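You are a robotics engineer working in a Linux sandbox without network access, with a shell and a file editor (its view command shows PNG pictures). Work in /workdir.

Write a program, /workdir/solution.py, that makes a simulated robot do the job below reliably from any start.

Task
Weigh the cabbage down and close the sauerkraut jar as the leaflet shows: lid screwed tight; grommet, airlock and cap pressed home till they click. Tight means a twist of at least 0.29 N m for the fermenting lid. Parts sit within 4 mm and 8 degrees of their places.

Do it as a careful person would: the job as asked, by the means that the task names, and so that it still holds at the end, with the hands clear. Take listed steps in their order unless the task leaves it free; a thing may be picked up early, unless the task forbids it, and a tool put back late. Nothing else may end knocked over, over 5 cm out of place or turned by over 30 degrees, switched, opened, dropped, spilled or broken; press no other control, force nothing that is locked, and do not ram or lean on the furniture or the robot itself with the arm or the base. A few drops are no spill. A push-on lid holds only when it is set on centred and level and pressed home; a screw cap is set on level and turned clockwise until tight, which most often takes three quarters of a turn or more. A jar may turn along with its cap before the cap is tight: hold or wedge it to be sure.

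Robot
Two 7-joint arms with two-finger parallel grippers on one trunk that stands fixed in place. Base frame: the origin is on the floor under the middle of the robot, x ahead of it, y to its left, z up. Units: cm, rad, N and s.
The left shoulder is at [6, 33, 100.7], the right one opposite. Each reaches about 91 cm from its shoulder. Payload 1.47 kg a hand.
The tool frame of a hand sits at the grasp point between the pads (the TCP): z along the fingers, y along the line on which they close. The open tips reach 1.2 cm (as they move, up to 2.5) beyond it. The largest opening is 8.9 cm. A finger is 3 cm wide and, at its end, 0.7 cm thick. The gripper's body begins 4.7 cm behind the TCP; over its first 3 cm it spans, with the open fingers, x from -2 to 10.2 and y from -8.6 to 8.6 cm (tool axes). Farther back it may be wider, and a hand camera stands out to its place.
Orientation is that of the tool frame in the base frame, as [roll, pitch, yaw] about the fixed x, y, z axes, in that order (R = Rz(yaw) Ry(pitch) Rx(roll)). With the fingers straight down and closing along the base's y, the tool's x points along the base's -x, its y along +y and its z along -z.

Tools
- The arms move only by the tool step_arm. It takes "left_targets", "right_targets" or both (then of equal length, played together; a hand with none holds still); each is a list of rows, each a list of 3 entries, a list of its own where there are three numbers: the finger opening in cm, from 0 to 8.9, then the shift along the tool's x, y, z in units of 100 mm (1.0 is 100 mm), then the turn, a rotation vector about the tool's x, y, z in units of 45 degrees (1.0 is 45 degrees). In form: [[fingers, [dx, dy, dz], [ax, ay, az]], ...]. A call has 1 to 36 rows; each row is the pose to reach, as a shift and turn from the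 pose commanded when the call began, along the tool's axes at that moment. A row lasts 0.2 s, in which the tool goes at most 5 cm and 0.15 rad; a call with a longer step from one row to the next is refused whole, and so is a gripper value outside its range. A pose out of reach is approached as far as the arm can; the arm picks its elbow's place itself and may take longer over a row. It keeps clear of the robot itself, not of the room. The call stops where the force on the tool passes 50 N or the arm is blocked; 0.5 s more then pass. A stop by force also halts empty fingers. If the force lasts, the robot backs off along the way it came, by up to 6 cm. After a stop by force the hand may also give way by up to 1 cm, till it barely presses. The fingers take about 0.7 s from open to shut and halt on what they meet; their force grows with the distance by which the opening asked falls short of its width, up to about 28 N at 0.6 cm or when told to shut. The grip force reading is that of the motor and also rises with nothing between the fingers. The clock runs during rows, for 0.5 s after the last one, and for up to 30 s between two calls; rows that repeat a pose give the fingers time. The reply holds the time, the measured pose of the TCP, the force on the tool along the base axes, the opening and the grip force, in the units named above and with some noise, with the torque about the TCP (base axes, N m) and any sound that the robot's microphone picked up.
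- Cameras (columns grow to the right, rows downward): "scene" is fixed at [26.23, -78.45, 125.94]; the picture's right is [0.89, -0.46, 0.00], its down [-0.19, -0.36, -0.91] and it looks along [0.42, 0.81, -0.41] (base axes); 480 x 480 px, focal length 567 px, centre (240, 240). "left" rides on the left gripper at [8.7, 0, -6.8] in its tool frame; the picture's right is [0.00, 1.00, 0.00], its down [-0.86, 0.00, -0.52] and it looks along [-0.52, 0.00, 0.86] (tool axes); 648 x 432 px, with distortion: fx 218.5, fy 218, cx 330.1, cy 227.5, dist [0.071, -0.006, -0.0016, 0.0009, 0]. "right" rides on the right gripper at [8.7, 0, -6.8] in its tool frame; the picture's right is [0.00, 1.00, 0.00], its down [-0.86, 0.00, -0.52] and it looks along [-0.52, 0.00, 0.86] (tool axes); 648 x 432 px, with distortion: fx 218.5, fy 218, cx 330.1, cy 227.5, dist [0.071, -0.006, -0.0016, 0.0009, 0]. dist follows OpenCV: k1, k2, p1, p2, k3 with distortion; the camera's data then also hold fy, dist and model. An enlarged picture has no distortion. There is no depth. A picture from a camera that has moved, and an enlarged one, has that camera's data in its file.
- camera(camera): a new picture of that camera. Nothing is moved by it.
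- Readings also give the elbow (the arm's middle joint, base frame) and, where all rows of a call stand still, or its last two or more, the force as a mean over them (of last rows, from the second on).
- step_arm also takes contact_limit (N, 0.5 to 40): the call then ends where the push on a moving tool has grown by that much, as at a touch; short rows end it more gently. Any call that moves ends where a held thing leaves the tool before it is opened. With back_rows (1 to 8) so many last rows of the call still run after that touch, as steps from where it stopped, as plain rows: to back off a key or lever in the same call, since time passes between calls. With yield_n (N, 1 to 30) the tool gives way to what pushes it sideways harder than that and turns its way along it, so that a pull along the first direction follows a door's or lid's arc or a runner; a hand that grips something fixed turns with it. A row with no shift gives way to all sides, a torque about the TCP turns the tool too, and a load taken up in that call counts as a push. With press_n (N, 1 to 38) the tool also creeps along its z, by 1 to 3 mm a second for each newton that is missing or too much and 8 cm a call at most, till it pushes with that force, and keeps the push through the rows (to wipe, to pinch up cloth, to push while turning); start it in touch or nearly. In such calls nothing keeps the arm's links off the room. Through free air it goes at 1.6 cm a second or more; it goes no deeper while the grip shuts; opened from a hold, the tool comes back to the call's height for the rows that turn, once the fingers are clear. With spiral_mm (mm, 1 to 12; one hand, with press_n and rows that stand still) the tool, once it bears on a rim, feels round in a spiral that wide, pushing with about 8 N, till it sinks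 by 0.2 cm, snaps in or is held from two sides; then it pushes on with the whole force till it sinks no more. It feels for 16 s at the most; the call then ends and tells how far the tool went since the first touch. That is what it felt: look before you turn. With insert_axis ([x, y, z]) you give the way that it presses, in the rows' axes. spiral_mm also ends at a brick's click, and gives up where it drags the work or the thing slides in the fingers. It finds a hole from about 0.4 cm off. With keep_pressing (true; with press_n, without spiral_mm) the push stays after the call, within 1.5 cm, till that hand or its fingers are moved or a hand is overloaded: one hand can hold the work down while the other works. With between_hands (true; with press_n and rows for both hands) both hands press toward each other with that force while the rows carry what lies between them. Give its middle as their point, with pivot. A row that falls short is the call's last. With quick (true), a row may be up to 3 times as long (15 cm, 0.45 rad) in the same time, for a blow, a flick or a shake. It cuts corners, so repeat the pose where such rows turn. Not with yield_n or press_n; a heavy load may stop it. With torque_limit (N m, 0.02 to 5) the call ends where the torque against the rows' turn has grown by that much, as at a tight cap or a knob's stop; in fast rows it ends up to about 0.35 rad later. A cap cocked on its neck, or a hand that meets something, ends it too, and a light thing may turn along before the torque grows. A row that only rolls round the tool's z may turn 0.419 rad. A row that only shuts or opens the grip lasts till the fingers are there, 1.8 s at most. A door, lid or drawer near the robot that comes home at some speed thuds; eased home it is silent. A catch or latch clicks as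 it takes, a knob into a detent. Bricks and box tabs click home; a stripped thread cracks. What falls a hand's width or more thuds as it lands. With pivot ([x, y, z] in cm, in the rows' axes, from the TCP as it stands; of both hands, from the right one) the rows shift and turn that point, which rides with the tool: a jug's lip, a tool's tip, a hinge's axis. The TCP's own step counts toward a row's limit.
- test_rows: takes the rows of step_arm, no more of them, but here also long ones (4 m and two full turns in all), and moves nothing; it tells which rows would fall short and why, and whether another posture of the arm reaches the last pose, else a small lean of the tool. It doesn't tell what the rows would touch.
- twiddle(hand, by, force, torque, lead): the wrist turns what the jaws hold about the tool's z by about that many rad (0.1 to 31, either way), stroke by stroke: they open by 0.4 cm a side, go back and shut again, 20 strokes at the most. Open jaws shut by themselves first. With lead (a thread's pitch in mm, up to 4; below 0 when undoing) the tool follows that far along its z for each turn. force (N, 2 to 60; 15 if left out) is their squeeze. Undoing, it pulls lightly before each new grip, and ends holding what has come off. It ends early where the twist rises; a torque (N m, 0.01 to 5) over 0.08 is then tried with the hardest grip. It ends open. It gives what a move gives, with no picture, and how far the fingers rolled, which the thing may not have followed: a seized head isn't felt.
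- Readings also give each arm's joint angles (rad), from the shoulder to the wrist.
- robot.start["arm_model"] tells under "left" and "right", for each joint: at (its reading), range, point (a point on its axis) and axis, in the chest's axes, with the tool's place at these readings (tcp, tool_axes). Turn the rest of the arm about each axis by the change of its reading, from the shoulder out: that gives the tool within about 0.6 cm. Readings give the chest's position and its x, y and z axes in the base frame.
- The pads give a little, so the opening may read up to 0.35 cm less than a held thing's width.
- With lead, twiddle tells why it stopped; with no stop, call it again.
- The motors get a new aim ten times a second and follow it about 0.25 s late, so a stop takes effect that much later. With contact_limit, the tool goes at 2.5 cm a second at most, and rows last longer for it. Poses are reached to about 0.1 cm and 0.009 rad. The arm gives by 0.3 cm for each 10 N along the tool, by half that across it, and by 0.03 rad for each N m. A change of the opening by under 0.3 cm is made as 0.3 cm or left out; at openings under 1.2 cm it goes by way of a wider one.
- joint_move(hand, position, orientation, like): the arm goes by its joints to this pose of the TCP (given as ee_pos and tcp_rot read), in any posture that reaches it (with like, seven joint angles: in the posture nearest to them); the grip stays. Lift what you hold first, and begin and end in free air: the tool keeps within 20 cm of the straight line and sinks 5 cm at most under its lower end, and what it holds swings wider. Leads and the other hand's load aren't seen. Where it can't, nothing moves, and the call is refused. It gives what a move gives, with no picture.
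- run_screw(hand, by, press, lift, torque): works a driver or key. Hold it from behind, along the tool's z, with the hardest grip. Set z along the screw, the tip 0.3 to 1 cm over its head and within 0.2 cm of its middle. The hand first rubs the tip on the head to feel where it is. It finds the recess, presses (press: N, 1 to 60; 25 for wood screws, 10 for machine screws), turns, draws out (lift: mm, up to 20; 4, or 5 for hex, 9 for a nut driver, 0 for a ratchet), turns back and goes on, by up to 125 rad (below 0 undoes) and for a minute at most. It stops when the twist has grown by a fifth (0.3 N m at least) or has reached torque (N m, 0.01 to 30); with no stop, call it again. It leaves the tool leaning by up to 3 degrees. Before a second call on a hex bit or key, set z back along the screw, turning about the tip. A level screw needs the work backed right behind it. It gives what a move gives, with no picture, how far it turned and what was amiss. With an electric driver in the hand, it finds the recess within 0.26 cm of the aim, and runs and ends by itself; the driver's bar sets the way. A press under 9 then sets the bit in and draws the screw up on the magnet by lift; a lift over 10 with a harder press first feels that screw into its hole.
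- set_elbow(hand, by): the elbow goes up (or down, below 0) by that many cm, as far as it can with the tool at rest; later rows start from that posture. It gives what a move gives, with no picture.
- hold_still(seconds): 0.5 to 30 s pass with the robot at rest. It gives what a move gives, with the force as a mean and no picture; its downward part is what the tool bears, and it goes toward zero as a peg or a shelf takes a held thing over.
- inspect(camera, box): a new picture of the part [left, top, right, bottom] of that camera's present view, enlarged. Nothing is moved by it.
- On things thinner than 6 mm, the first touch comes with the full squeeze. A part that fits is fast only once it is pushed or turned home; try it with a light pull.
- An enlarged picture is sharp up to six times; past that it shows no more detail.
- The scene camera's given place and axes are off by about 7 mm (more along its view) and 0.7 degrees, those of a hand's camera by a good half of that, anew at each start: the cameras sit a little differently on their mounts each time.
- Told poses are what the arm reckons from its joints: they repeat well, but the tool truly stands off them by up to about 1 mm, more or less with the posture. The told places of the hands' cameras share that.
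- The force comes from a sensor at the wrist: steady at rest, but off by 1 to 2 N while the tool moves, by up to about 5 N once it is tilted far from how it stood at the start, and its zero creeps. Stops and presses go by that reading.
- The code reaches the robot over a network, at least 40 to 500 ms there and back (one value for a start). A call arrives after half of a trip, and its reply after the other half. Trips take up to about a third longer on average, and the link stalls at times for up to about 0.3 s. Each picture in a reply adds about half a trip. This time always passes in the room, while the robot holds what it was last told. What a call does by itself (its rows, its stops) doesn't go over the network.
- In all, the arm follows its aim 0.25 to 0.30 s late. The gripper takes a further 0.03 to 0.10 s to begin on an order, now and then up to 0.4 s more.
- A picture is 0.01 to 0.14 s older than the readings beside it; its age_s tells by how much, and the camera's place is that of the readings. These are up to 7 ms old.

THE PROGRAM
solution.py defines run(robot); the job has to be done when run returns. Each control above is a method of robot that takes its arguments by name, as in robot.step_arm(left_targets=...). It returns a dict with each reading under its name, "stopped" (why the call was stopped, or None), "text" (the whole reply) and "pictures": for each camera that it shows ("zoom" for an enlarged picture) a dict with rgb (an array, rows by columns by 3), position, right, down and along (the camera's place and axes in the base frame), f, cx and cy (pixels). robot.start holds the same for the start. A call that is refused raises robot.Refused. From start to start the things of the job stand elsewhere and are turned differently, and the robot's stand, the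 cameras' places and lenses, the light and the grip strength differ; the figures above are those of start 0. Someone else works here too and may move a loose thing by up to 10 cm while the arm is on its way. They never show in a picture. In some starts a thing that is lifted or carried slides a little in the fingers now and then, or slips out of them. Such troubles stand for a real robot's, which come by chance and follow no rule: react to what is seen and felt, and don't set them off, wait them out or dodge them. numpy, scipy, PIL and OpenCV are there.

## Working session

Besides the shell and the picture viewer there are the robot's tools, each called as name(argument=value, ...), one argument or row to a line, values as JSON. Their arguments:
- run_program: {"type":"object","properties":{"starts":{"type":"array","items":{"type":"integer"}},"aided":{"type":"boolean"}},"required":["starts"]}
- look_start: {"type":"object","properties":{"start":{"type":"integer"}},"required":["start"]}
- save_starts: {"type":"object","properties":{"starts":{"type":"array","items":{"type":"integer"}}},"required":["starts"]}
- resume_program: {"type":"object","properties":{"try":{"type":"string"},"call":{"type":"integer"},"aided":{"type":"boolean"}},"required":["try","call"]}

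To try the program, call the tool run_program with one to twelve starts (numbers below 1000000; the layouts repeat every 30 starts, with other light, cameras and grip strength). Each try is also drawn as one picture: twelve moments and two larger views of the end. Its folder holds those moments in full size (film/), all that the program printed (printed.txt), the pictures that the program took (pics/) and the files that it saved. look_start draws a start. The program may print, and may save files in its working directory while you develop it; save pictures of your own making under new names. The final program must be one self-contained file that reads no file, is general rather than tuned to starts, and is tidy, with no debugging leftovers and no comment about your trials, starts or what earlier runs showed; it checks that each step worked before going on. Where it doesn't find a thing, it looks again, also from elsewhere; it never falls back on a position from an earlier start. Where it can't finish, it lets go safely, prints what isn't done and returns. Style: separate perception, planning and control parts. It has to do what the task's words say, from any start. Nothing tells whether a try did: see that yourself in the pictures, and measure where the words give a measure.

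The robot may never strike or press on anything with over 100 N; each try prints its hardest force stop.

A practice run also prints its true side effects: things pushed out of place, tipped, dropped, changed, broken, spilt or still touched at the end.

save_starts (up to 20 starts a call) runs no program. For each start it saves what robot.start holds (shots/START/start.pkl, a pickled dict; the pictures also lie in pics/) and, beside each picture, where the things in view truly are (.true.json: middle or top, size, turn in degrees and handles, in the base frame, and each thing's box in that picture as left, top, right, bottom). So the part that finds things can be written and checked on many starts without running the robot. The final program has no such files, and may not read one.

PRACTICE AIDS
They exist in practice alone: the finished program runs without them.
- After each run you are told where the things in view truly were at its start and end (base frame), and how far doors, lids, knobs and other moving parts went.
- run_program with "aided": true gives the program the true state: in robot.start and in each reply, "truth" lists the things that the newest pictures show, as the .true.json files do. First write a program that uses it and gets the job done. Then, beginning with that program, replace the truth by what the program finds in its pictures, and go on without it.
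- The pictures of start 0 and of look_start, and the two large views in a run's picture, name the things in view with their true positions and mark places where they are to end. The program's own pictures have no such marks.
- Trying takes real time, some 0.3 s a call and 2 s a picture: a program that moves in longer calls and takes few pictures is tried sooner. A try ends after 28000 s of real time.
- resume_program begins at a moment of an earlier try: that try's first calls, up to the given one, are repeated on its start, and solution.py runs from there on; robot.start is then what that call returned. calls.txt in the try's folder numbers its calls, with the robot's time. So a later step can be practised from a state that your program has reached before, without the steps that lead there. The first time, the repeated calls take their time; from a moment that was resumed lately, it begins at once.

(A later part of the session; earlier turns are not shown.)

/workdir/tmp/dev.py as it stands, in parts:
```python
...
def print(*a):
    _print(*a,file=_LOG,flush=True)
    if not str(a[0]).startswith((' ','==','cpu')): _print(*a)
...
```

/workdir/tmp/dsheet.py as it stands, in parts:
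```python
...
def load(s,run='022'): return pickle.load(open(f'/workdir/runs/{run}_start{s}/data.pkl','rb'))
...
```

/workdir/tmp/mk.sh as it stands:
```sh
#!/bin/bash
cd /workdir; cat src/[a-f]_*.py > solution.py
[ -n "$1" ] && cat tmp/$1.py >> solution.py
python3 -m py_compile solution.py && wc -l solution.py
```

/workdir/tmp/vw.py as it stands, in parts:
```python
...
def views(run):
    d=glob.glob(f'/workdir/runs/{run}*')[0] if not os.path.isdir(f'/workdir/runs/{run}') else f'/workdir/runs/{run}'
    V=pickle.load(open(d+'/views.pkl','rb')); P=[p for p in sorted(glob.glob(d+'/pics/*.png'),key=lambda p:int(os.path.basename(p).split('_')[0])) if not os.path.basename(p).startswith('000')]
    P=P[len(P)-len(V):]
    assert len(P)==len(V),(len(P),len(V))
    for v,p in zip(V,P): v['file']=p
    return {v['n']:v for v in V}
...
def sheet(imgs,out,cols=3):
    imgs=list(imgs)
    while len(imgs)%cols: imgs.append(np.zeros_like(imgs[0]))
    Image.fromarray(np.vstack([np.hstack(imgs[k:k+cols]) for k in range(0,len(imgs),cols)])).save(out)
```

```bash
cd /workdir; cat > tmp/t45.py <<'E'
"""true places of disc and weights relative to the jar, through a run"""
import pickle,glob,sys,numpy as np
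np.set_printoptions(precision=2,suppress=True,linewidth=170)
for d in sorted(sum([glob.glob(f'/workdir/runs/{r}_*') for r in sys.argv[1:]],[])):
    try: V=pickle.load(open(d+'/views.pkl','rb'))
    except Exception: continue
    rows=[]
    for v in V:
        T=v['truth'] or []
        jar=[t for t in T if t['name']=='sauerkraut jar']; W=[t for t in T if t['name']=='half weight' and t['centre'][2]>84 and t['centre'][2]<85.8]
        D=[t for t in T if t['name']=='press disc']; lid=[t for t in T if t['name']=='fermenting lid' and t['centre'][2]>87]
        if jar and len(W)==2:
            j=jar[0]; a=np.radians(j['yaw']+90); R=np.array([[np.cos(a),np.sin(a)],[-np.sin(a),np.cos(a)]])
            W.sort(key=lambda t:t['centre'][1]); o=[]
            for w,s in zip(W,(-1,1)):
                p=R@(np.array(w['centre'][:2])-j['centre'][:2]); o+=[p[0],s*p[1]-2.05,(w['yaw']-j['yaw']+90)%180-90]
            o+=list(R@(np.array(D[0]['centre'][:2])-j['centre'][:2])) if D else [9,9]
            rows.append((v['n'],np.array(o),bool(lid)))
    if rows:
        a=[r for r in rows if not r[2]]
        print(d[-11:],'before',a[-1][1] if a else None,'end',rows[-1][1] if rows[-1][2] else None)
E
python3 tmp/t45.py 045 047 048 051
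```

```text
045_start12 before [ 0.   -0.05  4.    0.    0.15  1.   -0.1   0.  ] end [ 0.   -0.05  4.   -0.01  0.05  1.   -0.1  -0.01]
045_start14 before [-0.1   0.05 -3.    0.    0.05 -2.    0.    0.  ] end [-0.05  0.06 -2.    0.06 -0.04 -1.    0.01 -0.1 ]
047_start30 before [ 0.   -0.05 -1.    0.2   0.05 -1.    0.    0.1 ] end [ 0.15  0.04 -1.    0.36 -0.02 -1.    0.2   0.01]
047_start31 before [ 0.    0.05  0.    0.    0.15 -1.    0.    0.  ] end [ 0.04 -0.05  1.   -0.05  0.15 -1.    0.1   0.01]
047_start32 before [0.1  0.05 0.   0.   0.05 0.   0.1  0.  ] end [ 0.11  0.05 -1.   -0.01  0.05  0.    0.1   0.01]
047_start33 before [-0.14  0.15 -1.    0.14  0.05 -3.    0.    0.  ] end [-0.04  0.26 -1.    0.05  0.06 -2.    0.01 -0.1 ]
047_start34 before [ 0.    0.05  5.    0.    0.05  1.    0.   -0.1 ] end [ 0.04 -0.05  5.   -0.05  0.05  2.    0.    0.  ]
047_start35 before [-0.2   0.05 -3.    0.1   0.05 -3.   -0.1   0.  ] end [-0.25  0.07 -2.    0.05  0.16 -1.   -0.11  0.09]
047_start36 before [ -0.04   0.25  -1.     0.13  -0.15 -86.    -0.    -0.2 ] end None
047_start37 before [ 0.1  -0.05  3.   -0.1   0.15  1.    0.    0.1 ] end [ 0.15  0.04  3.   -0.05  0.05  1.    0.    0.  ]
047_start38 before [ 0.    0.05  1.   -0.1   0.15 -1.    0.    0.1 ] end [ 0.05  0.05  2.   -0.15  0.04  0.    0.    0.  ]
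047_start39 before [ 0.06  0.05  2.   -0.06  0.05  0.    0.1  -0.  ] end [ 0.15  0.04  2.   -0.05  0.05  1.    0.2   0.01]
047_start40 before [-0.1  -0.05  0.    0.    0.05 -1.    0.1   0.  ] end [-0.06 -0.04  0.   -0.05  0.05 -1.    0.    0.  ]
047_start41 before [-0.04  0.15 -1.    0.14  0.05 -1.    0.    0.1 ] end [-0.05  0.16  0.    0.15  0.07 -1.   -0.01  0.1 ]
048_start42 before [0.1  0.05 0.   0.   0.15 2.   0.1  0.  ] end [ 0.13 -0.15  0.    0.05  0.16  2.    0.09  0.11]
048_start43 before [-0.1   0.05 -1.   -0.1   0.15  2.    0.    0.  ] end [-0.05  0.06 -1.   -0.05  0.15  2.    0.1   0.01]
048_start44 before [ 0.    0.05  0.    0.1   0.05  2.    0.1  -0.1 ] end [-0.05  0.06  0.    0.16 -0.03  2.    0.11 -0.09]
048_start47 before [ -0.1    0.05  -1.     0.    -0.15  -1.   -15.2   -2.5 ] end [ -0.05   0.06   0.    -0.03  -0.15  -1.   -14.99  -3.55]
048_start48 before [ 0.    0.05 -1.    0.    0.05 -1.    0.   -0.1 ] end [-0.05  0.06  0.   -0.05  0.05 -1.    0.01 -0.1 ]
048_start49 before [ 0.1  -0.05 -1.    0.1   0.15  1.    0.1   0.1 ] end [ 0.01  0.05  0.   -0.11  0.05  0.    0.2   0.01]
051_start46 before [ 0.   -0.05 -1.    0.1   0.05 -2.    0.    0.  ] end [ 0.04 -0.05 -1.    0.15  0.07 -2.    0.    0.  ]
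051_start47 before [ 0.    0.05 -4.    0.1   0.05  1.   -0.1   0.  ] end [ 0.14 -0.05 -4.    0.15  0.07  1.    0.    0.  ]
051_start48 before [0.1  0.15 1.   0.   0.05 1.   0.1  0.  ] end [ 0.16  0.24  1.    0.06 -0.04  1.    0.11 -0.09]
051_start49 before [-0.1  -0.05 -1.    0.    0.05  2.    0.    0.  ] end None
```

View /workdir/start0/pics/000_scene.png

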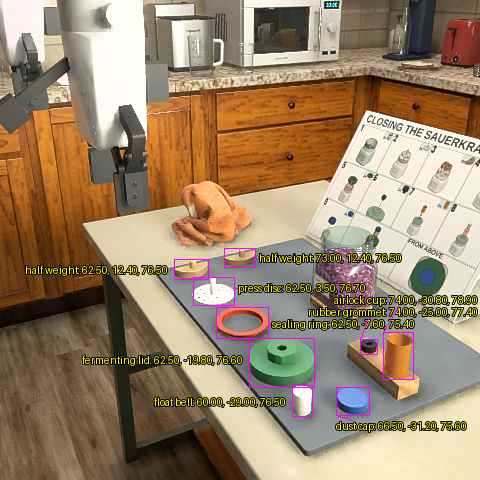

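```bash
cd /workdir; tmp/mk.sh dev; cat tmp/x_slip.py >> solution.py
```

```text
2112 solution.py
```

run_program(
  starts=[60,61,62,63,64,65,66,67,68,69],
  aided=true,
)

```text
start 60: the program ran to its end; ended at 994 s after 485 calls; force stops 0; side effects: none; picture: runs/054_start60/film.png
truly, at the start (base frame, cm): press disc middle [62.5, 3.5, 76.7], turned -90.0 degrees; half weight middle [62.5, 12.4, 76.5], turned -90.0 degrees; half weight middle [73.0, 12.4, 76.5], turned -90.0 degrees; sealing ring middle [62.5, -7.6, 75.4], turned -90.0 degrees; float bell middle [60.0, -29.0, 76.5], turned -90.0 degrees; fermenting lid middle [62.5, -19.8, 76.6], turned -90.0 degrees; rubber grommet middle [74.0, -25.0, 77.4], turned -90.0 degrees; airlock cup middle [74.0, -30.8, 78.9], turned -90.0 degrees; dust cap middle [66.5, -31.2, 75.6], turned -90.0 degrees
truly, at the end (base frame, cm): press disc middle [81.7, -9.0, 85.3], turned -97.0 degrees; half weight middle [81.7, -6.9, 85.4], turned 89.0 degrees; half weight middle [81.6, -11.2, 85.4], turned -91.0 degrees; sealing ring middle [81.5, -9.0, 87.3], turned -99.0 degrees; float bell middle [81.5, -9.0, 93.1], turned -91.0 degrees; fermenting lid middle [81.5, -9.0, 88.0], turned -159.0 degrees; rubber grommet middle [81.5, -9.0, 89.6], turned -64.0 degrees; airlock cup middle [81.5, -9.0, 92.2], turned -113.0 degrees; dust cap middle [81.5, -9.0, 95.5], turned -133.0 degrees; slate slab middle [73.5, -9.0, 75.7], turned -90.0 degrees; sauerkraut jar middle [81.5, -9.0, 81.3], turned -94.0 degrees
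Trying again: the press disc is no longer between the fingers.
Trying again: the press disc slipped out of the fingers.
Trying again: the sealing ring slipped out of the fingers.
Trying again: the lid slipped out of the fingers.
The lid is tight; it bore 0.42 N m.
Trying again: the airlock cup slipped out of the fingers.
The airlock cup does not sit right yet.
Trying again: the dust cap slipped out of the fingers.
The dust cap does not sit right yet.
Trying again: the dust cap slipped out of the fingers.
The jar is closed.

start 61: the program ran to its end; ended at 589 s after 322 calls; force stops 0; side effects: none; picture: runs/054_start61/film.png
truly, at the start (base frame, cm): press disc middle [62.5, 3.5, 76.7], turned -90.0 degrees; half weight middle [62.5, 12.4, 76.5], turned -90.0 degrees; half weight middle [73.0, 12.4, 76.5], turned -90.0 degrees; sealing ring middle [62.5, -7.6, 75.4], turned -90.0 degrees; float bell middle [60.0, -29.0, 76.5], turned -90.0 degrees; fermenting lid middle [62.5, -19.8, 76.6], turned -90.0 degrees; rubber grommet middle [74.0, -25.0, 77.4], turned -90.0 degrees; airlock cup middle [74.0, -30.8, 78.9], turned -90.0 degrees; dust cap middle [66.5, -31.2, 75.6], turned -90.0 degrees
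truly, at the end (base frame, cm): press disc middle [81.6, -9.0, 85.3], turned -91.0 degrees; half weight middle [81.6, -6.9, 85.4], turned 89.0 degrees; half weight middle [81.6, -11.0, 85.4], turned -97.0 degrees; sealing ring middle [81.6, -9.1, 87.3], turned -95.0 degrees; float bell middle [60.0, -29.0, 76.5], turned -90.0 degrees; fermenting lid middle [81.5, -9.0, 88.0], turned 172.0 degrees; rubber grommet middle [74.7, -12.8, 75.9], turned -19.0 degrees; airlock cup middle [74.0, -30.8, 78.9], turned -90.0 degrees; dust cap middle [66.5, -31.2, 75.6], turned -90.0 degrees; slate slab middle [73.5, -9.0, 75.7], turned -90.0 degrees; sauerkraut jar middle [81.5, -9.0, 81.3], turned -94.0 degrees
Trying again: the sealing ring slipped out of the fingers.
The lid is tight; it bore 0.44 N m.
Trying again: the grommet slipped out of the fingers.
The grommet does not sit right yet.
Not finished: the grommet is nowhere to be seen. Not fitted: grommet, airlock cup, float bell, dust cap.

start 62: the program ran to its end; ended at 806 s after 388 calls; force stops 0; side effects: none; picture: runs/054_start62/film.png
truly, at the start (base frame, cm): press disc middle [62.5, 3.5, 76.7], turned -90.0 degrees; half weight middle [62.5, 12.4, 76.5], turned -90.0 degrees; half weight middle [73.0, 12.4, 76.5], turned -90.0 degrees; sealing ring middle [62.5, -7.6, 75.4], turned -90.0 degrees; float bell middle [60.0, -29.0, 76.5], turned -90.0 degrees; fermenting lid middle [62.5, -19.8, 76.6], turned -90.0 degrees; rubber grommet middle [74.0, -25.0, 77.4], turned -90.0 degrees; airlock cup middle [74.0, -30.8, 78.9], turned -90.0 degrees; dust cap middle [66.5, -31.2, 75.6], turned -90.0 degrees
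truly, at the end (base frame, cm): press disc middle [81.5, -9.0, 85.3], turned -48.0 degrees; half weight middle [81.5, -6.8, 85.4], turned 91.0 degrees; half weight middle [81.5, -11.0, 85.4], turned -91.0 degrees; sealing ring middle [69.0, -7.7, 75.4], turned -70.0 degrees; float bell middle [60.0, -29.0, 76.5], turned -90.0 degrees; fermenting lid middle [62.8, -20.2, 76.6], turned -87.0 degrees; rubber grommet middle [74.0, -25.0, 77.4], turned -90.0 degrees; airlock cup middle [74.0, -30.8, 78.9], turned -90.0 degrees; dust cap middle [66.5, -31.2, 75.6], turned -90.0 degrees; slate slab middle [73.5, -9.0, 75.7], turned -90.0 degrees; sauerkraut jar middle [81.5, -9.0, 81.3], turned -90.0 degrees
Trying again: the press disc slipped out of the fingers.
The press disc does not sit right yet.
Trying again: the sealing ring slipped out of the fingers.
The sealing ring does not sit right yet.
Trying again: the sealing ring slipped out of the fingers.
Not finished: the sealing ring could not be picked up. Not fitted: sealing ring, lid, grommet, airlock cup, float bell, dust cap.

start 63: the program ran to its end; ended at 905 s after 455 calls; force stops 0; side effects: none; picture: runs/054_start63/film.png
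truly, at the start (base frame, cm): press disc middle [62.5, 3.5, 76.7], turned -90.0 degrees; half weight middle [62.5, 12.4, 76.5], turned -90.0 degrees; half weight middle [73.0, 12.4, 76.5], turned -90.0 degrees; sealing ring middle [62.5, -7.6, 75.4], turned -90.0 degrees; float bell middle [60.0, -29.0, 76.5], turned -90.0 degrees; fermenting lid middle [62.5, -19.8, 76.6], turned -90.0 degrees; rubber grommet middle [74.0, -25.0, 77.4], turned -90.0 degrees; airlock cup middle [74.0, -30.8, 78.9], turned -90.0 degrees; dust cap middle [66.5, -31.2, 75.6], turned -90.0 degrees
truly, at the end (base frame, cm): press disc middle [81.7, -9.0, 85.3], turned -94.0 degrees; half weight middle [81.8, -7.0, 85.4], turned 85.0 degrees; half weight middle [81.4, -11.1, 85.4], turned -95.0 degrees; sealing ring middle [81.5, -9.1, 87.3], turned -103.0 degrees; float bell middle [81.4, -9.2, 93.1], turned -87.0 degrees; fermenting lid middle [81.5, -9.0, 88.0], turned 171.0 degrees; rubber grommet middle [81.5, -9.0, 89.7], turned -57.0 degrees; airlock cup middle [81.5, -9.0, 92.2], turned -85.0 degrees; dust cap middle [70.1, -16.1, 75.6], turned 127.0 degrees; slate slab middle [73.5, -9.0, 75.7], turned -90.0 degrees; sauerkraut jar middle [81.5, -9.0, 81.3], turned -94.0 degrees
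Trying again: the half weight slipped out of the fingers.
Trying again: the half weight slipped out of the fingers.
Trying again: the sealing ring is no longer between the fingers.
The lid is tight; it bore 0.43 N m.
Trying again: the grommet slipped out of the fingers.
The grommet does not sit right yet.
The grommet has caught on the rim; lining it up again.
The grommet has caught on the rim; lining it up again.
The grommet has caught on the rim; lining it up again.
Trying again: the airlock cup slipped out of the fingers.
The airlock cup does not sit right yet.
Trying again: the dust cap slipped out of the fingers.
Trying again: there is no place to look from.
Trying again: there is no place to look from.
Trying again: there is no place to look from.
Trying again: there is no place to look from.
Trying again: there is no place to look from.
Trying again: there is no place to look from.
Trying again: there is no place to look from.
Trying again: there is no place to look from.
Not finished: the dust cap could not be picked up. Not fitted: dust cap.

start 64: the program ran to its end; ended at 722 s after 401 calls; force stops 0; side effects: none; picture: runs/054_start64/film.png
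truly, at the start (base frame, cm): press disc middle [62.5, 3.5, 76.7], turned -90.0 degrees; half weight middle [62.5, 12.4, 76.5], turned -90.0 degrees; half weight middle [73.0, 12.4, 76.5], turned -90.0 degrees; sealing ring middle [62.5, -7.6, 75.4], turned -90.0 degrees; float bell middle [60.0, -29.0, 76.5], turned -90.0 degrees; fermenting lid middle [62.5, -19.8, 76.6], turned -90.0 degrees; rubber grommet middle [74.0, -25.0, 77.4], turned -90.0 degrees; airlock cup middle [74.0, -30.8, 78.9], turned -90.0 degrees; dust cap middle [66.5, -31.2, 75.6], turned -90.0 degrees
truly, at the end (base frame, cm): press disc middle [81.6, -9.0, 85.3], turned -94.0 degrees; half weight middle [81.6, -7.0, 85.4], turned 87.0 degrees; half weight middle [81.5, -11.1, 85.4], turned -93.0 degrees; sealing ring middle [81.4, -9.0, 87.3], turned -90.0 degrees; float bell middle [81.5, -9.0, 93.1], turned -90.0 degrees; fermenting lid middle [81.5, -9.0, 88.0], turned 171.0 degrees; rubber grommet middle [81.5, -9.0, 89.7], turned -68.0 degrees; airlock cup middle [81.5, -9.0, 92.2], turned -92.0 degrees; dust cap middle [81.5, -9.0, 95.5], turned -90.0 degrees; slate slab middle [73.5, -9.0, 75.7], turned -90.0 degrees; sauerkraut jar middle [81.5, -9.0, 81.3], turned -94.0 degrees
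Trying again: the half weight slipped out of the fingers.
Trying again: the half weight is no longer between the fingers.
Trying again: the half weight slipped out of the fingers.
Trying again: the sealing ring slipped out of the fingers.
The lid is tight; it bore 0.53 N m.
Trying again: the airlock cup slipped out of the fingers.
Trying again: the float bell slipped out of the fingers.
The jar is closed.

start 65: the program ran to its end; ended at 1048 s after 567 calls; force stops 0; side effects: none; picture: runs/054_start65/film.png
truly, at the start (base frame, cm): press disc middle [62.5, 3.5, 76.7], turned -90.0 degrees; half weight middle [62.5, 12.4, 76.5], turned -90.0 degrees; half weight middle [73.0, 12.4, 76.5], turned -90.0 degrees; sealing ring middle [62.5, -7.6, 75.4], turned -90.0 degrees; float bell middle [60.0, -29.0, 76.5], turned -90.0 degrees; fermenting lid middle [62.5, -19.8, 76.6], turned -90.0 degrees; rubber grommet middle [74.0, -25.0, 77.4], turned -90.0 degrees; airlock cup middle [74.0, -30.8, 78.9], turned -90.0 degrees; dust cap middle [66.5, -31.2, 75.6], turned -90.0 degrees
truly, at the end (base frame, cm): press disc middle [81.4, -9.0, 85.3], turned -91.0 degrees; half weight middle [81.6, -6.9, 85.4], turned 88.0 degrees; half weight middle [81.4, -11.1, 85.4], turned -92.0 degrees; sealing ring middle [81.6, -9.0, 87.3], turned -90.0 degrees; fermenting lid middle [81.5, -9.0, 88.0], turned 175.0 degrees; rubber grommet middle [81.5, -9.0, 89.7], turned -137.0 degrees; airlock cup middle [81.5, -9.0, 92.2], turned -97.0 degrees; dust cap middle [81.5, -9.0, 95.5], turned -85.0 degrees; slate slab middle [73.5, -9.0, 75.7], turned -90.0 degrees; sauerkraut jar middle [81.5, -9.0, 81.3], turned -94.0 degrees
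Trying again: the press disc slipped out of the fingers.
Trying again: the sealing ring slipped out of the fingers.
The lid is tight; it bore 0.44 N m.
Trying again: the grommet slipped out of the fingers.
Trying again: the airlock cup slipped out of the fingers.
The airlock cup does not sit right yet.
Trying again: the airlock cup slipped out of the fingers.
The dust cap has caught on the rim; lining it up again.
The jar is closed.

start 66: the program ran to its end; ended at 575 s after 316 calls; force stops 0; side effects: none; picture: runs/054_start66/film.png
truly, at the start (base frame, cm): press disc middle [62.5, 3.5, 76.7], turned -90.0 degrees; half weight middle [62.5, 12.4, 76.5], turned -90.0 degrees; half weight middle [73.0, 12.4, 76.5], turned -90.0 degrees; sealing ring middle [62.5, -7.6, 75.4], turned -90.0 degrees; float bell middle [60.0, -29.0, 76.5], turned -90.0 degrees; fermenting lid middle [62.5, -19.8, 76.6], turned -90.0 degrees; rubber grommet middle [74.0, -25.0, 77.4], turned -90.0 degrees; airlock cup middle [74.0, -30.8, 78.9], turned -90.0 degrees; dust cap middle [66.5, -31.2, 75.6], turned -90.0 degrees
truly, at the end (base frame, cm): press disc middle [81.4, -8.9, 85.3], turned -94.0 degrees; half weight middle [81.6, -6.8, 85.4], turned 85.0 degrees; half weight middle [81.2, -11.0, 85.4], turned -97.0 degrees; sealing ring middle [81.4, -9.0, 87.3], turned -99.0 degrees; float bell middle [81.5, -9.2, 93.1], turned -91.0 degrees; fermenting lid middle [81.5, -9.0, 88.0], turned 171.0 degrees; rubber grommet middle [81.5, -9.0, 89.6], turned -68.0 degrees; airlock cup middle [81.5, -9.0, 92.2], turned -85.0 degrees; dust cap middle [81.5, -9.0, 95.5], turned -90.0 degrees; slate slab middle [73.5, -9.0, 75.7], turned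 -90.0 degrees; sauerkraut jar middle [81.5, -9.0, 81.3], turned -94.0 degrees
Trying again: the half weight is no longer between the fingers.
The lid is tight; it bore 0.44 N m.
Trying again: the float bell slipped out of the fingers.
The jar is closed.

start 67: the program ran to its end; ended at 875 s after 506 calls; force stops 0; side effects: none; picture: runs/054_start67/film.png
truly, at the start (base frame, cm): press disc middle [62.5, 3.5, 76.7], turned -90.0 degrees; half weight middle [62.5, 12.4, 76.5], turned -90.0 degrees; half weight middle [73.0, 12.4, 76.5], turned -90.0 degrees; sealing ring middle [62.5, -7.6, 75.4], turned -90.0 degrees; float bell middle [60.0, -29.0, 76.5], turned -90.0 degrees; fermenting lid middle [62.5, -19.8, 76.6], turned -90.0 degrees; rubber grommet middle [74.0, -25.0, 77.4], turned -90.0 degrees; airlock cup middle [74.0, -30.8, 78.9], turned -90.0 degrees; dust cap middle [66.5, -31.2, 75.6], turned -90.0 degrees
truly, at the end (base frame, cm): press disc middle [81.5, -8.9, 85.3], turned -93.0 degrees; half weight middle [81.6, -6.9, 85.4], turned 89.0 degrees; half weight middle [81.4, -11.1, 85.4], turned -93.0 degrees; sealing ring middle [81.5, -9.0, 87.3], turned -91.0 degrees; float bell middle [81.6, -9.0, 93.1], turned -86.0 degrees; fermenting lid middle [81.5, -9.0, 88.0], turned 177.0 degrees; rubber grommet middle [81.5, -9.0, 89.7], turned -68.0 degrees; airlock cup middle [81.5, -9.0, 92.2], turned -94.0 degrees; dust cap middle [81.8, -10.3, 95.7], turned -94.0 degrees; slate slab middle [73.5, -9.0, 75.7], turned -90.0 degrees; sauerkraut jar middle [81.5, -9.0, 81.3], turned -93.0 degrees
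Trying again: the sealing ring slipped out of the fingers.
Trying again: the lid slipped out of the fingers.
The lid is tight; it bore 0.46 N m.
Trying again: the airlock cup slipped out of the fingers.
Trying again: the dust cap slipped out of the fingers.
The dust cap does not sit right yet.
The dust cap has caught on the rim; lining it up again.
The dust cap has caught on the rim; lining it up again.
The dust cap has caught on the rim; lining it up again.
The dust cap has caught on the rim; lining it up again.
The dust cap has caught on the rim; lining it up again.
The dust cap has caught on the rim; lining it up again.
Trying again: the dust cap does not go in.
The dust cap does not sit right yet.
Trying again: the fingers missed the dust cap.
Not finished: the dust cap has fallen where the hand cannot take it. Not fitted: dust cap.

start 68: the program ran to its end; ended at 777 s after 465 calls; force stops 0; side effects: none; picture: runs/054_start68/film.png
truly, at the start (base frame, cm): press disc middle [62.5, 3.5, 76.7], turned -90.0 degrees; half weight middle [62.5, 12.4, 76.5], turned -90.0 degrees; half weight middle [73.0, 12.4, 76.5], turned -90.0 degrees; sealing ring middle [62.5, -7.6, 75.4], turned -90.0 degrees; float bell middle [60.0, -29.0, 76.5], turned -90.0 degrees; fermenting lid middle [62.5, -19.8, 76.6], turned -90.0 degrees; rubber grommet middle [74.0, -25.0, 77.4], turned -90.0 degrees; airlock cup middle [74.0, -30.8, 78.9], turned -90.0 degrees; dust cap middle [66.5, -31.2, 75.6], turned -90.0 degrees; slate slab middle [73.5, -9.0, 75.7], turned -90.0 degrees; sauerkraut jar middle [81.5, -9.0, 81.3], turned -90.0 degrees; orange t-shirt middle [76.1, 34.3, 77.2], its own corners (two of the hem, then the upper outer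 ends) [[76.6, 26.4, 74.1], [75.7, 33.6, 74.1], [85.9, 39.2, 74.1], [68.4, 28.8, 74.1]], the middle of its top edge [78.3, 42.6, 74.5], 21% lying open
truly, at the end (base frame, cm): press disc middle [81.7, -9.1, 85.3], turned -87.0 degrees; half weight middle [81.8, -7.0, 85.4], turned 88.0 degrees; half weight middle [81.5, -11.1, 85.4], turned -95.0 degrees; sealing ring middle [81.6, -9.1, 87.3], turned -101.0 degrees; float bell middle [81.4, -9.0, 93.1], turned -91.0 degrees; fermenting lid middle [81.5, -9.0, 88.0], turned 176.0 degrees; rubber grommet middle [81.5, -9.0, 89.7], turned -63.0 degrees; airlock cup middle [81.5, -9.0, 92.2], turned -87.0 degrees; dust cap middle [68.2, -18.3, 75.6], turned -180.0 degrees; slate slab middle [73.5, -9.0, 75.7], turned -90.0 degrees; sauerkraut jar middle [81.5, -9.0, 81.3], turned -94.0 degrees
Trying again: the press disc slipped out of the fingers.
Trying again: the sealing ring slipped out of the fingers.
The sealing ring does not sit right yet.
Trying again: the lid slipped out of the fingers.
The lid does not sit right yet.
Trying again: the fingers met something on their way to the lid.
The lid is tight; it bore 0.46 N m.
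Trying again: the airlock cup slipped out of the fingers.
The airlock cup does not sit right yet.
Trying again: the dust cap slipped out of the fingers.
Trying again: there is no place to look from.
Trying again: there is no place to look from.
Trying again: there is no place to look from.
Trying again: there is no place to look from.
Trying again: there is no place to look from.
Trying again: there is no place to look from.
Trying again: there is no place to look from.
Trying again: there is no place to look from.
Not finished: the dust cap could not be picked up. Not fitted: dust cap.

start 69: the program ran to its end; ended at 672 s after 322 calls; force stops 0; side effects: none; picture: runs/054_start69/film.png
truly, at the start (base frame, cm): press disc middle [62.5, 3.5, 76.7], turned -90.0 degrees; half weight middle [62.5, 12.4, 76.5], turned -90.0 degrees; half weight middle [73.0, 12.4, 76.5], turned -90.0 degrees; sealing ring middle [62.5, -7.6, 75.4], turned -90.0 degrees; float bell middle [60.0, -29.0, 76.5], turned -90.0 degrees; fermenting lid middle [62.5, -19.8, 76.6], turned -90.0 degrees; rubber grommet middle [74.0, -25.0, 77.4], turned -90.0 degrees; airlock cup middle [74.0, -30.8, 78.9], turned -90.0 degrees; dust cap middle [66.5, -31.2, 75.6], turned -90.0 degrees; slate slab middle [73.5, -9.0, 75.7], turned -90.0 degrees; sauerkraut jar middle [81.5, -9.0, 81.3], turned -90.0 degrees; orange t-shirt middle [76.1, 34.3, 77.2], its own corners (two of the hem, then the upper outer ends) [[76.6, 26.4, 74.1], [75.7, 33.6, 74.1], [85.9, 39.2, 74.1], [68.4, 28.8, 74.1]], the middle of its top edge [78.3, 42.6, 74.5], 21% lying open
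truly, at the end (base frame, cm): press disc middle [81.5, -8.9, 85.3], turned -91.0 degrees; half weight middle [81.4, -6.9, 85.4], turned 94.0 degrees; half weight middle [81.7, -11.2, 85.4], turned -88.0 degrees; sealing ring middle [72.0, -6.1, 76.2], turned 93.0 degrees; float bell middle [60.0, -29.0, 76.5], turned -90.0 degrees; fermenting lid middle [66.8, -23.2, 76.6], turned -89.0 degrees; rubber grommet middle [74.0, -25.0, 77.4], turned -90.0 degrees; airlock cup middle [74.0, -30.8, 78.9], turned -90.0 degrees; dust cap middle [66.5, -31.2, 75.6], turned -90.0 degrees; slate slab middle [73.5, -9.0, 75.7], turned -90.0 degrees; sauerkraut jar middle [81.5, -9.0, 81.3], turned -90.0 degrees
Trying again: the sealing ring slipped out of the fingers.
The sealing ring does not sit right yet.
Trying again: the fingers met something on their way to the sealing ring.
Not finished: the sealing ring could not be picked up. Not fitted: sealing ring, lid, grommet, airlock cup, float bell, dust cap.
```

```bash
cd /workdir; python3 tmp/an2.py 054 | sed 's/{there is no place to look from}/NP/g' | cut -c1-700
```

```text
## 054_start60 
  [46] DRILL drop press disc at [73.57 -0.85 89.02]: S([72.36 2.35 76.79] tilt 1.7 sc0.88 T0) pick
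  [152] ['stopped in row 7 (right hand): the held thing left the tool'] : S([67.95 -9.63 75.44] tilt 0.7 sc0.99 T0) pick
  [192] ['stopped in row 4 (right hand): the held thing left the tool'] : S([ 62.48 -19.79 76.57] tilt 0.8 sc0.98 T0) pick
  [315] DRILL drop airlock cup at [ 77.92 -12.38 92.32]: {nosit} S([ 77.38 -14.89 78.64] tilt 1.1 sc0.86 T1) pick U pick
  [414] DRILL drop dust cap at [ 78.25 -10.49 97.62]: {nosit} S([65.98 -9.18 75.46] tilt 2.2 sc0.80 T0) pick
  [441] ['stopped in row 5 (right hand): the held thing left the tool'] : S([66.06 -9.21 75.51] tilt 2.5 sc0.81 T0) pick
## 054_start61 
  [122] DRILL drop sealing ring at [81.46 -8.91 87.89]: pick
  [243] DRILL drop grommet at [77.75 -9.37 91.37]: {nosit} S([ 87.13 -11.46 90.08] tilt 96.4 sc0.12 T180) S([ 86.84 -11.2  91.21] tilt 16.1 sc0.05 T180) S([ 87.23 -11.35 89.97] tilt 158.3 sc0.03 T180) S([81.25 -9.06 76.8 ] tilt 1.1 sc0.15 T180) U
  !! Not finished: the grommet is nowhere to be seen. 
## 054_start62 
  [37] DRILL drop press disc at [75.46 -8.6 89.04]: {nosit} S([72.64 -6.68 77.43] tilt 12.6 sc0.88 T12) TIP13->0 S([66.66 3.34 76.74] tilt 1.4 sc0.88 T0) pick
  [165] DRILL drop sealing ring at [ 79.22 -14.3 89.41]: {nosit} S([ 77.08 -18.53 75.34] tilt 179.2 sc0.92 T180) TIP179->55 U S([60.61 -8.85 75.35] tilt 179.5 sc0.92 T180) TIP179->55 U S([69.42 -7.25 75.32] tilt 179.5 sc0.92 T180) TIP179->55 U S([69.07 -5.9 75.34] tilt 179.4 sc0.93 T180) TIP179->55 S([68.11 -6.28 75.32] tilt 179.2 sc0.93 T180) TIP179->55 U
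  [303] ['heard: thud', 'stopped in row 18 (right hand): the held thing : S([ 63.01 -12.87 76.32] tilt 165.1 sc0.90 T166) TIP165->55 U S([ 65.98 -10.96 75.35] tilt 179.3 sc0.93 T180) TIP179->55 U S([68.89 -5.66 75.32] tilt 179.1 sc0.93 T180) TIP179->55
  !! Not finished: the sealing ring could not be picked up. 
## 054_start63 
  [58] DRILL drop half weight at [74.67 7.38 79.59]: S([73.62 10.93 76.43] tilt 0.1 sc0.85 T0) pick
  [101] DRILL drop half weight at [62.57 12.57 76.95]: S([62.47 12.82 76.4 ] tilt 1.0 sc0.86 T0) pick pick
  [295] DRILL drop grommet at [77.89 -9.56 91.28]: {nosit} pick {caught} {caught} {caught}
  [374] DRILL drop airlock cup at [ 78.07 -10.14 92.42]: {nosit} pick
  [436] DRILL drop dust cap at [ 73.17 -18.98 91.21]: NP NP NP NP NP NP NP NP
  !! Not finished: the dust cap could not be picked up. 
## 054_start64 
  [57] DRILL drop half weight at [76. 3.16 85.63]: S([74.97 6.4 76.56] tilt 1.6 sc0.74 T0) pick
  [111] DRILL drop half weight at [66.19 6.94 76.06]: S([66.16 6.95 76.54] tilt 0.8 sc0.97 T0) pick
  [152] DRILL drop sealing ring at [64.5 -8.25 82.99]: S([62.45 -7.31 75.47] tilt 0.3 sc0.96 T0) U pick
  [312] DRILL drop airlock cup at [81.65 -9.12 91.8 ]:
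  [339] ['stopped in row 7 (right hand): the held thing left the tool'] : S([ 64.64 -24.79 76.48] tilt 0.8 sc0.92 T0) pick
## 054_start65 
  [35] DRILL drop press disc at [68.36 -1.72 85.25]: S([65.78 0.88 76.82] tilt 1.2 sc0.91 T0) pick
  [143] DRILL drop sealing ring at [81.52 -8.87 87.89]:
  [278] DRILL drop grommet at [81.58 -8.87 88.86]: S([ 74.13 -24.63 77.99] tilt 28.0 sc0.83 T27) TIP28->0 S([73.42 6.34 75.95] tilt 0.9 sc0.93 T0) pick
  [393] DRILL drop airlock cup at [80.65 -9.28 92.21]: {nosit} S([ 65.96 -14.82 76.72] tilt 89.6 sc0.97 T90) TIP90->0 TIP90->90 S([ 64.3 -19.79 76.71] tilt 90.4 sc0.94 T90) TIP90->0
  [444] ['stopped in row 9 (right hand): the held thing left the tool'] : S([ 64.6 -21.96 76.72] tilt 89.8 sc0.96 T90) TIP90->0 S([ 74.09 -30.69 78.99] tilt 0.2 sc0.77 T0) pick
## 054_start66 
  [272] DRILL drop float bell at [81.51 -9.05 96.09]:
## 054_start67 
  [120] DRILL drop sealing ring at [ 72.92 -11.68 89.17]: S([70.1 -9.55 75.5 ] tilt 0.7 sc0.93 T0) pick
  [164] DRILL drop lid at [ 72.13 -14.41 89.33]: S([ 69.42 -16.17 76.65] tilt 0.3 sc0.97 T0) pick
  [288] DRILL drop airlock cup at [ 74.84 -27.26 78.82]: S([ 74.06 -31.07 79. ] tilt 0.4 sc0.76 T0) pick
  [358] DRILL drop dust cap at [81.61 -9.24 96.32]: {nosit} pick {caught} {caught} {caught} {caught} {caught} {caught} {the dust cap does not go in.} {nosit} S([81.6 -9.85 96.06] tilt 29.4 sc0.80 T29) TIP29->0 {the fingers missed the dust ca} S([ 81.82 -10.47 95.67] tilt 47.3 sc0.45 T48)
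  !! Not finished: the dust cap has fallen where the hand cannot take it. 
## 054_start68 
  [35] DRILL drop press disc at [69.68 -3.09 87.17]: S([67.97 -1.47 76.71] tilt 1.7 sc0.84 T0) pick
  [138] DRILL drop sealing ring at [81.55 -9.11 88.98]: {nosit} pick
  [174] DRILL drop lid at [81.52 -9.15 88.74]: {nosit} S([80.22 -9.69 87.31] tilt 159.9 sc0.82 T20) TIP160->50 TIP160->160 {the fingers met something on t} S([79.87 -9.85 88.74] tilt 20.4 sc0.80 T20) TIP20->0 S([69.13 5.77 76.5 ] tilt 0.3 sc0.96 T0) pick
  [353] DRILL drop airlock cup at [ 77.9 -10.47 92.31]: {nosit} pick
  [414] DRILL drop dust cap at [ 73.17 -19.1 91.25]: NP NP NP NP NP NP NP NP
  !! Not finished: the dust cap could not be picked up. 
## 054_start69 
  [118] DRILL drop sealing ring at [ 79.08 -13.56 89.43]: {nosit} S([ 78.11 -18.93 75.31] tilt 179.5 sc0.92 T180) TIP179->56 TIP179->179 S([65.43 -9.2 75.32] tilt 179.2 sc0.94 T180) TIP179->57 U S([ 70.18 -10.69 75.34] tilt 179.4 sc0.94 T180) TIP179->56 U S([70.44 -9.85 75.33] tilt 179.4 sc0.96 T180) TIP179->56 U S([69.93 -9.66 75.33] tilt 179.2 sc0.98 T180) TIP179->55 S([66.12 -9.79 75.37] tilt 179.8 sc0.92 T180) TIP180->55 U S([68.99 -6.86 75.33] tilt 179.2 sc0.94 T180) TIP179->55 S([72.13 -6.13 75.41] tilt 10.5 sc0.85 T170) TIP10->7 {the fingers met something on t}
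  !! Not finished: the sealing ring could not be picked up. 
```

```bash
cd /workdir; tail -14 runs/054_start63/log.txt | cut -c1-150 | uniq; tail -12 runs/054_start61/log.txt | cut -c1-170; cat > tmp/t46.py <<'E'
exec(open('/workdir/tmp/vw.py').read())
imgs=[]
for run,k0 in (('054_start63',436),('054_start61',243)):
    V=views(run); print(run,[(n,V[n]['who']) for n in V if n>k0])
V=views('054_start63'); imgs+=[V[n]['file'] for n in V if n>436][:1]
V=views('054_start61'); imgs+=[V[n]['file'] for n in V if n>243 and V[n]['who'] in('find','survey')][:3]
sheet([np.array(Image.open(f).convert('RGB').resize((540,360))) for f in imgs],'tmp/o.png',2)
E
python3 tmp/t46.py
```

```text
   [433] pick_up     ust cap [ 66.56 -31.22  74.87] s 0.97 d [ 0.03  0.02 -0.14] tilt 0.0 err [ 0.06 -0.02 -0.13] Ttilt 0
   [435] pick_up h 20->20 lean 31 goal [81.52 -9.01 94.86] merit 5.1 w 4.07 f 19.5 q [ 0.71 -0.88  0.14]
   [436] DRILL drop dust cap at [ 73.17 -18.98  91.21]
Trying again: the dust cap slipped out of the fingers.
Trying again: there is no place to look from.
Not finished: the dust cap could not be picked up. Not fitted: dust cap.
cpu 38 s
   [243] DRILL drop grommet at [77.75 -9.37 91.37]
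Trying again: the grommet slipped out of the fingers.
   [247] misfit      grommet [81.31 -8.45 88.71] s 0.17 d [-0.21  0.53 -0.  ] tilt 0.0 err [ 6.61  4.35 13.76] Ttilt 180
The grommet does not sit right yet.
   [257] STUDY grommet mid [ 87.13 -11.46  90.08] tilt 96.4 az -176 score 0.12 open 0.00 err [12.43  1.34 14.18] Ttilt 180
   [265] STUDY grommet mid [ 86.84 -11.2   91.21] tilt 16.1 az 79 score 0.05 open 0.00 err [12.14  1.6  15.31] Ttilt 180
   [273] STUDY grommet mid [ 87.23 -11.35  89.97] tilt 158.3 az 80 score 0.03 open 0.00 err [12.53  1.45 14.07] Ttilt 180
   [283] STUDY grommet mid [81.25 -9.06 76.8 ] tilt 1.1 az 140 score 0.15 open 0.00 err [6.55 3.74 0.9 ] Ttilt 180
   UNWIND from [ 2.61 -0.88 -2.21  1.77 -1.34  0.52  0.84]
   [309] unwind [ 0.31  0.1  -0.03  1.85 -0.    0.65  0.  ]
Not finished: the grommet is nowhere to be seen. Not fitted: grommet, airlock cup, float bell, dust cap.
cpu 45 s
054_start63 [(440, 'find'), (442, 'survey'), (444, 'find'), (446, 'survey')]
054_start61 [(247, 'look_at_jar'), (249, 'look_at_jar'), (251, 'study'), (253, 'study'), (255, 'study'), (257, 'study'), (259, 'study'), (261, 'study'), (263, 'study'), (265, 'study'), (267, 'study'), (269, 'study'), (271, 'study'), (273, 'study'), (275, 'find'), (277, 'study'), (279, 'study'), (281, 'study'), (283, 'study'), (285, 'survey'), (287, 'find'), (289, 'find'), (291, 'find'), (293, 'survey'), (295, 'find'), (297, 'find'), (299, 'find'), (301, 'survey'), (303, 'find'), (305, 'survey'), (307, 'find'), (311, 'find'), (313, 'find'), (315, 'survey'), (317, 'find'), (319, 'find'), (321, 'find')]
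```

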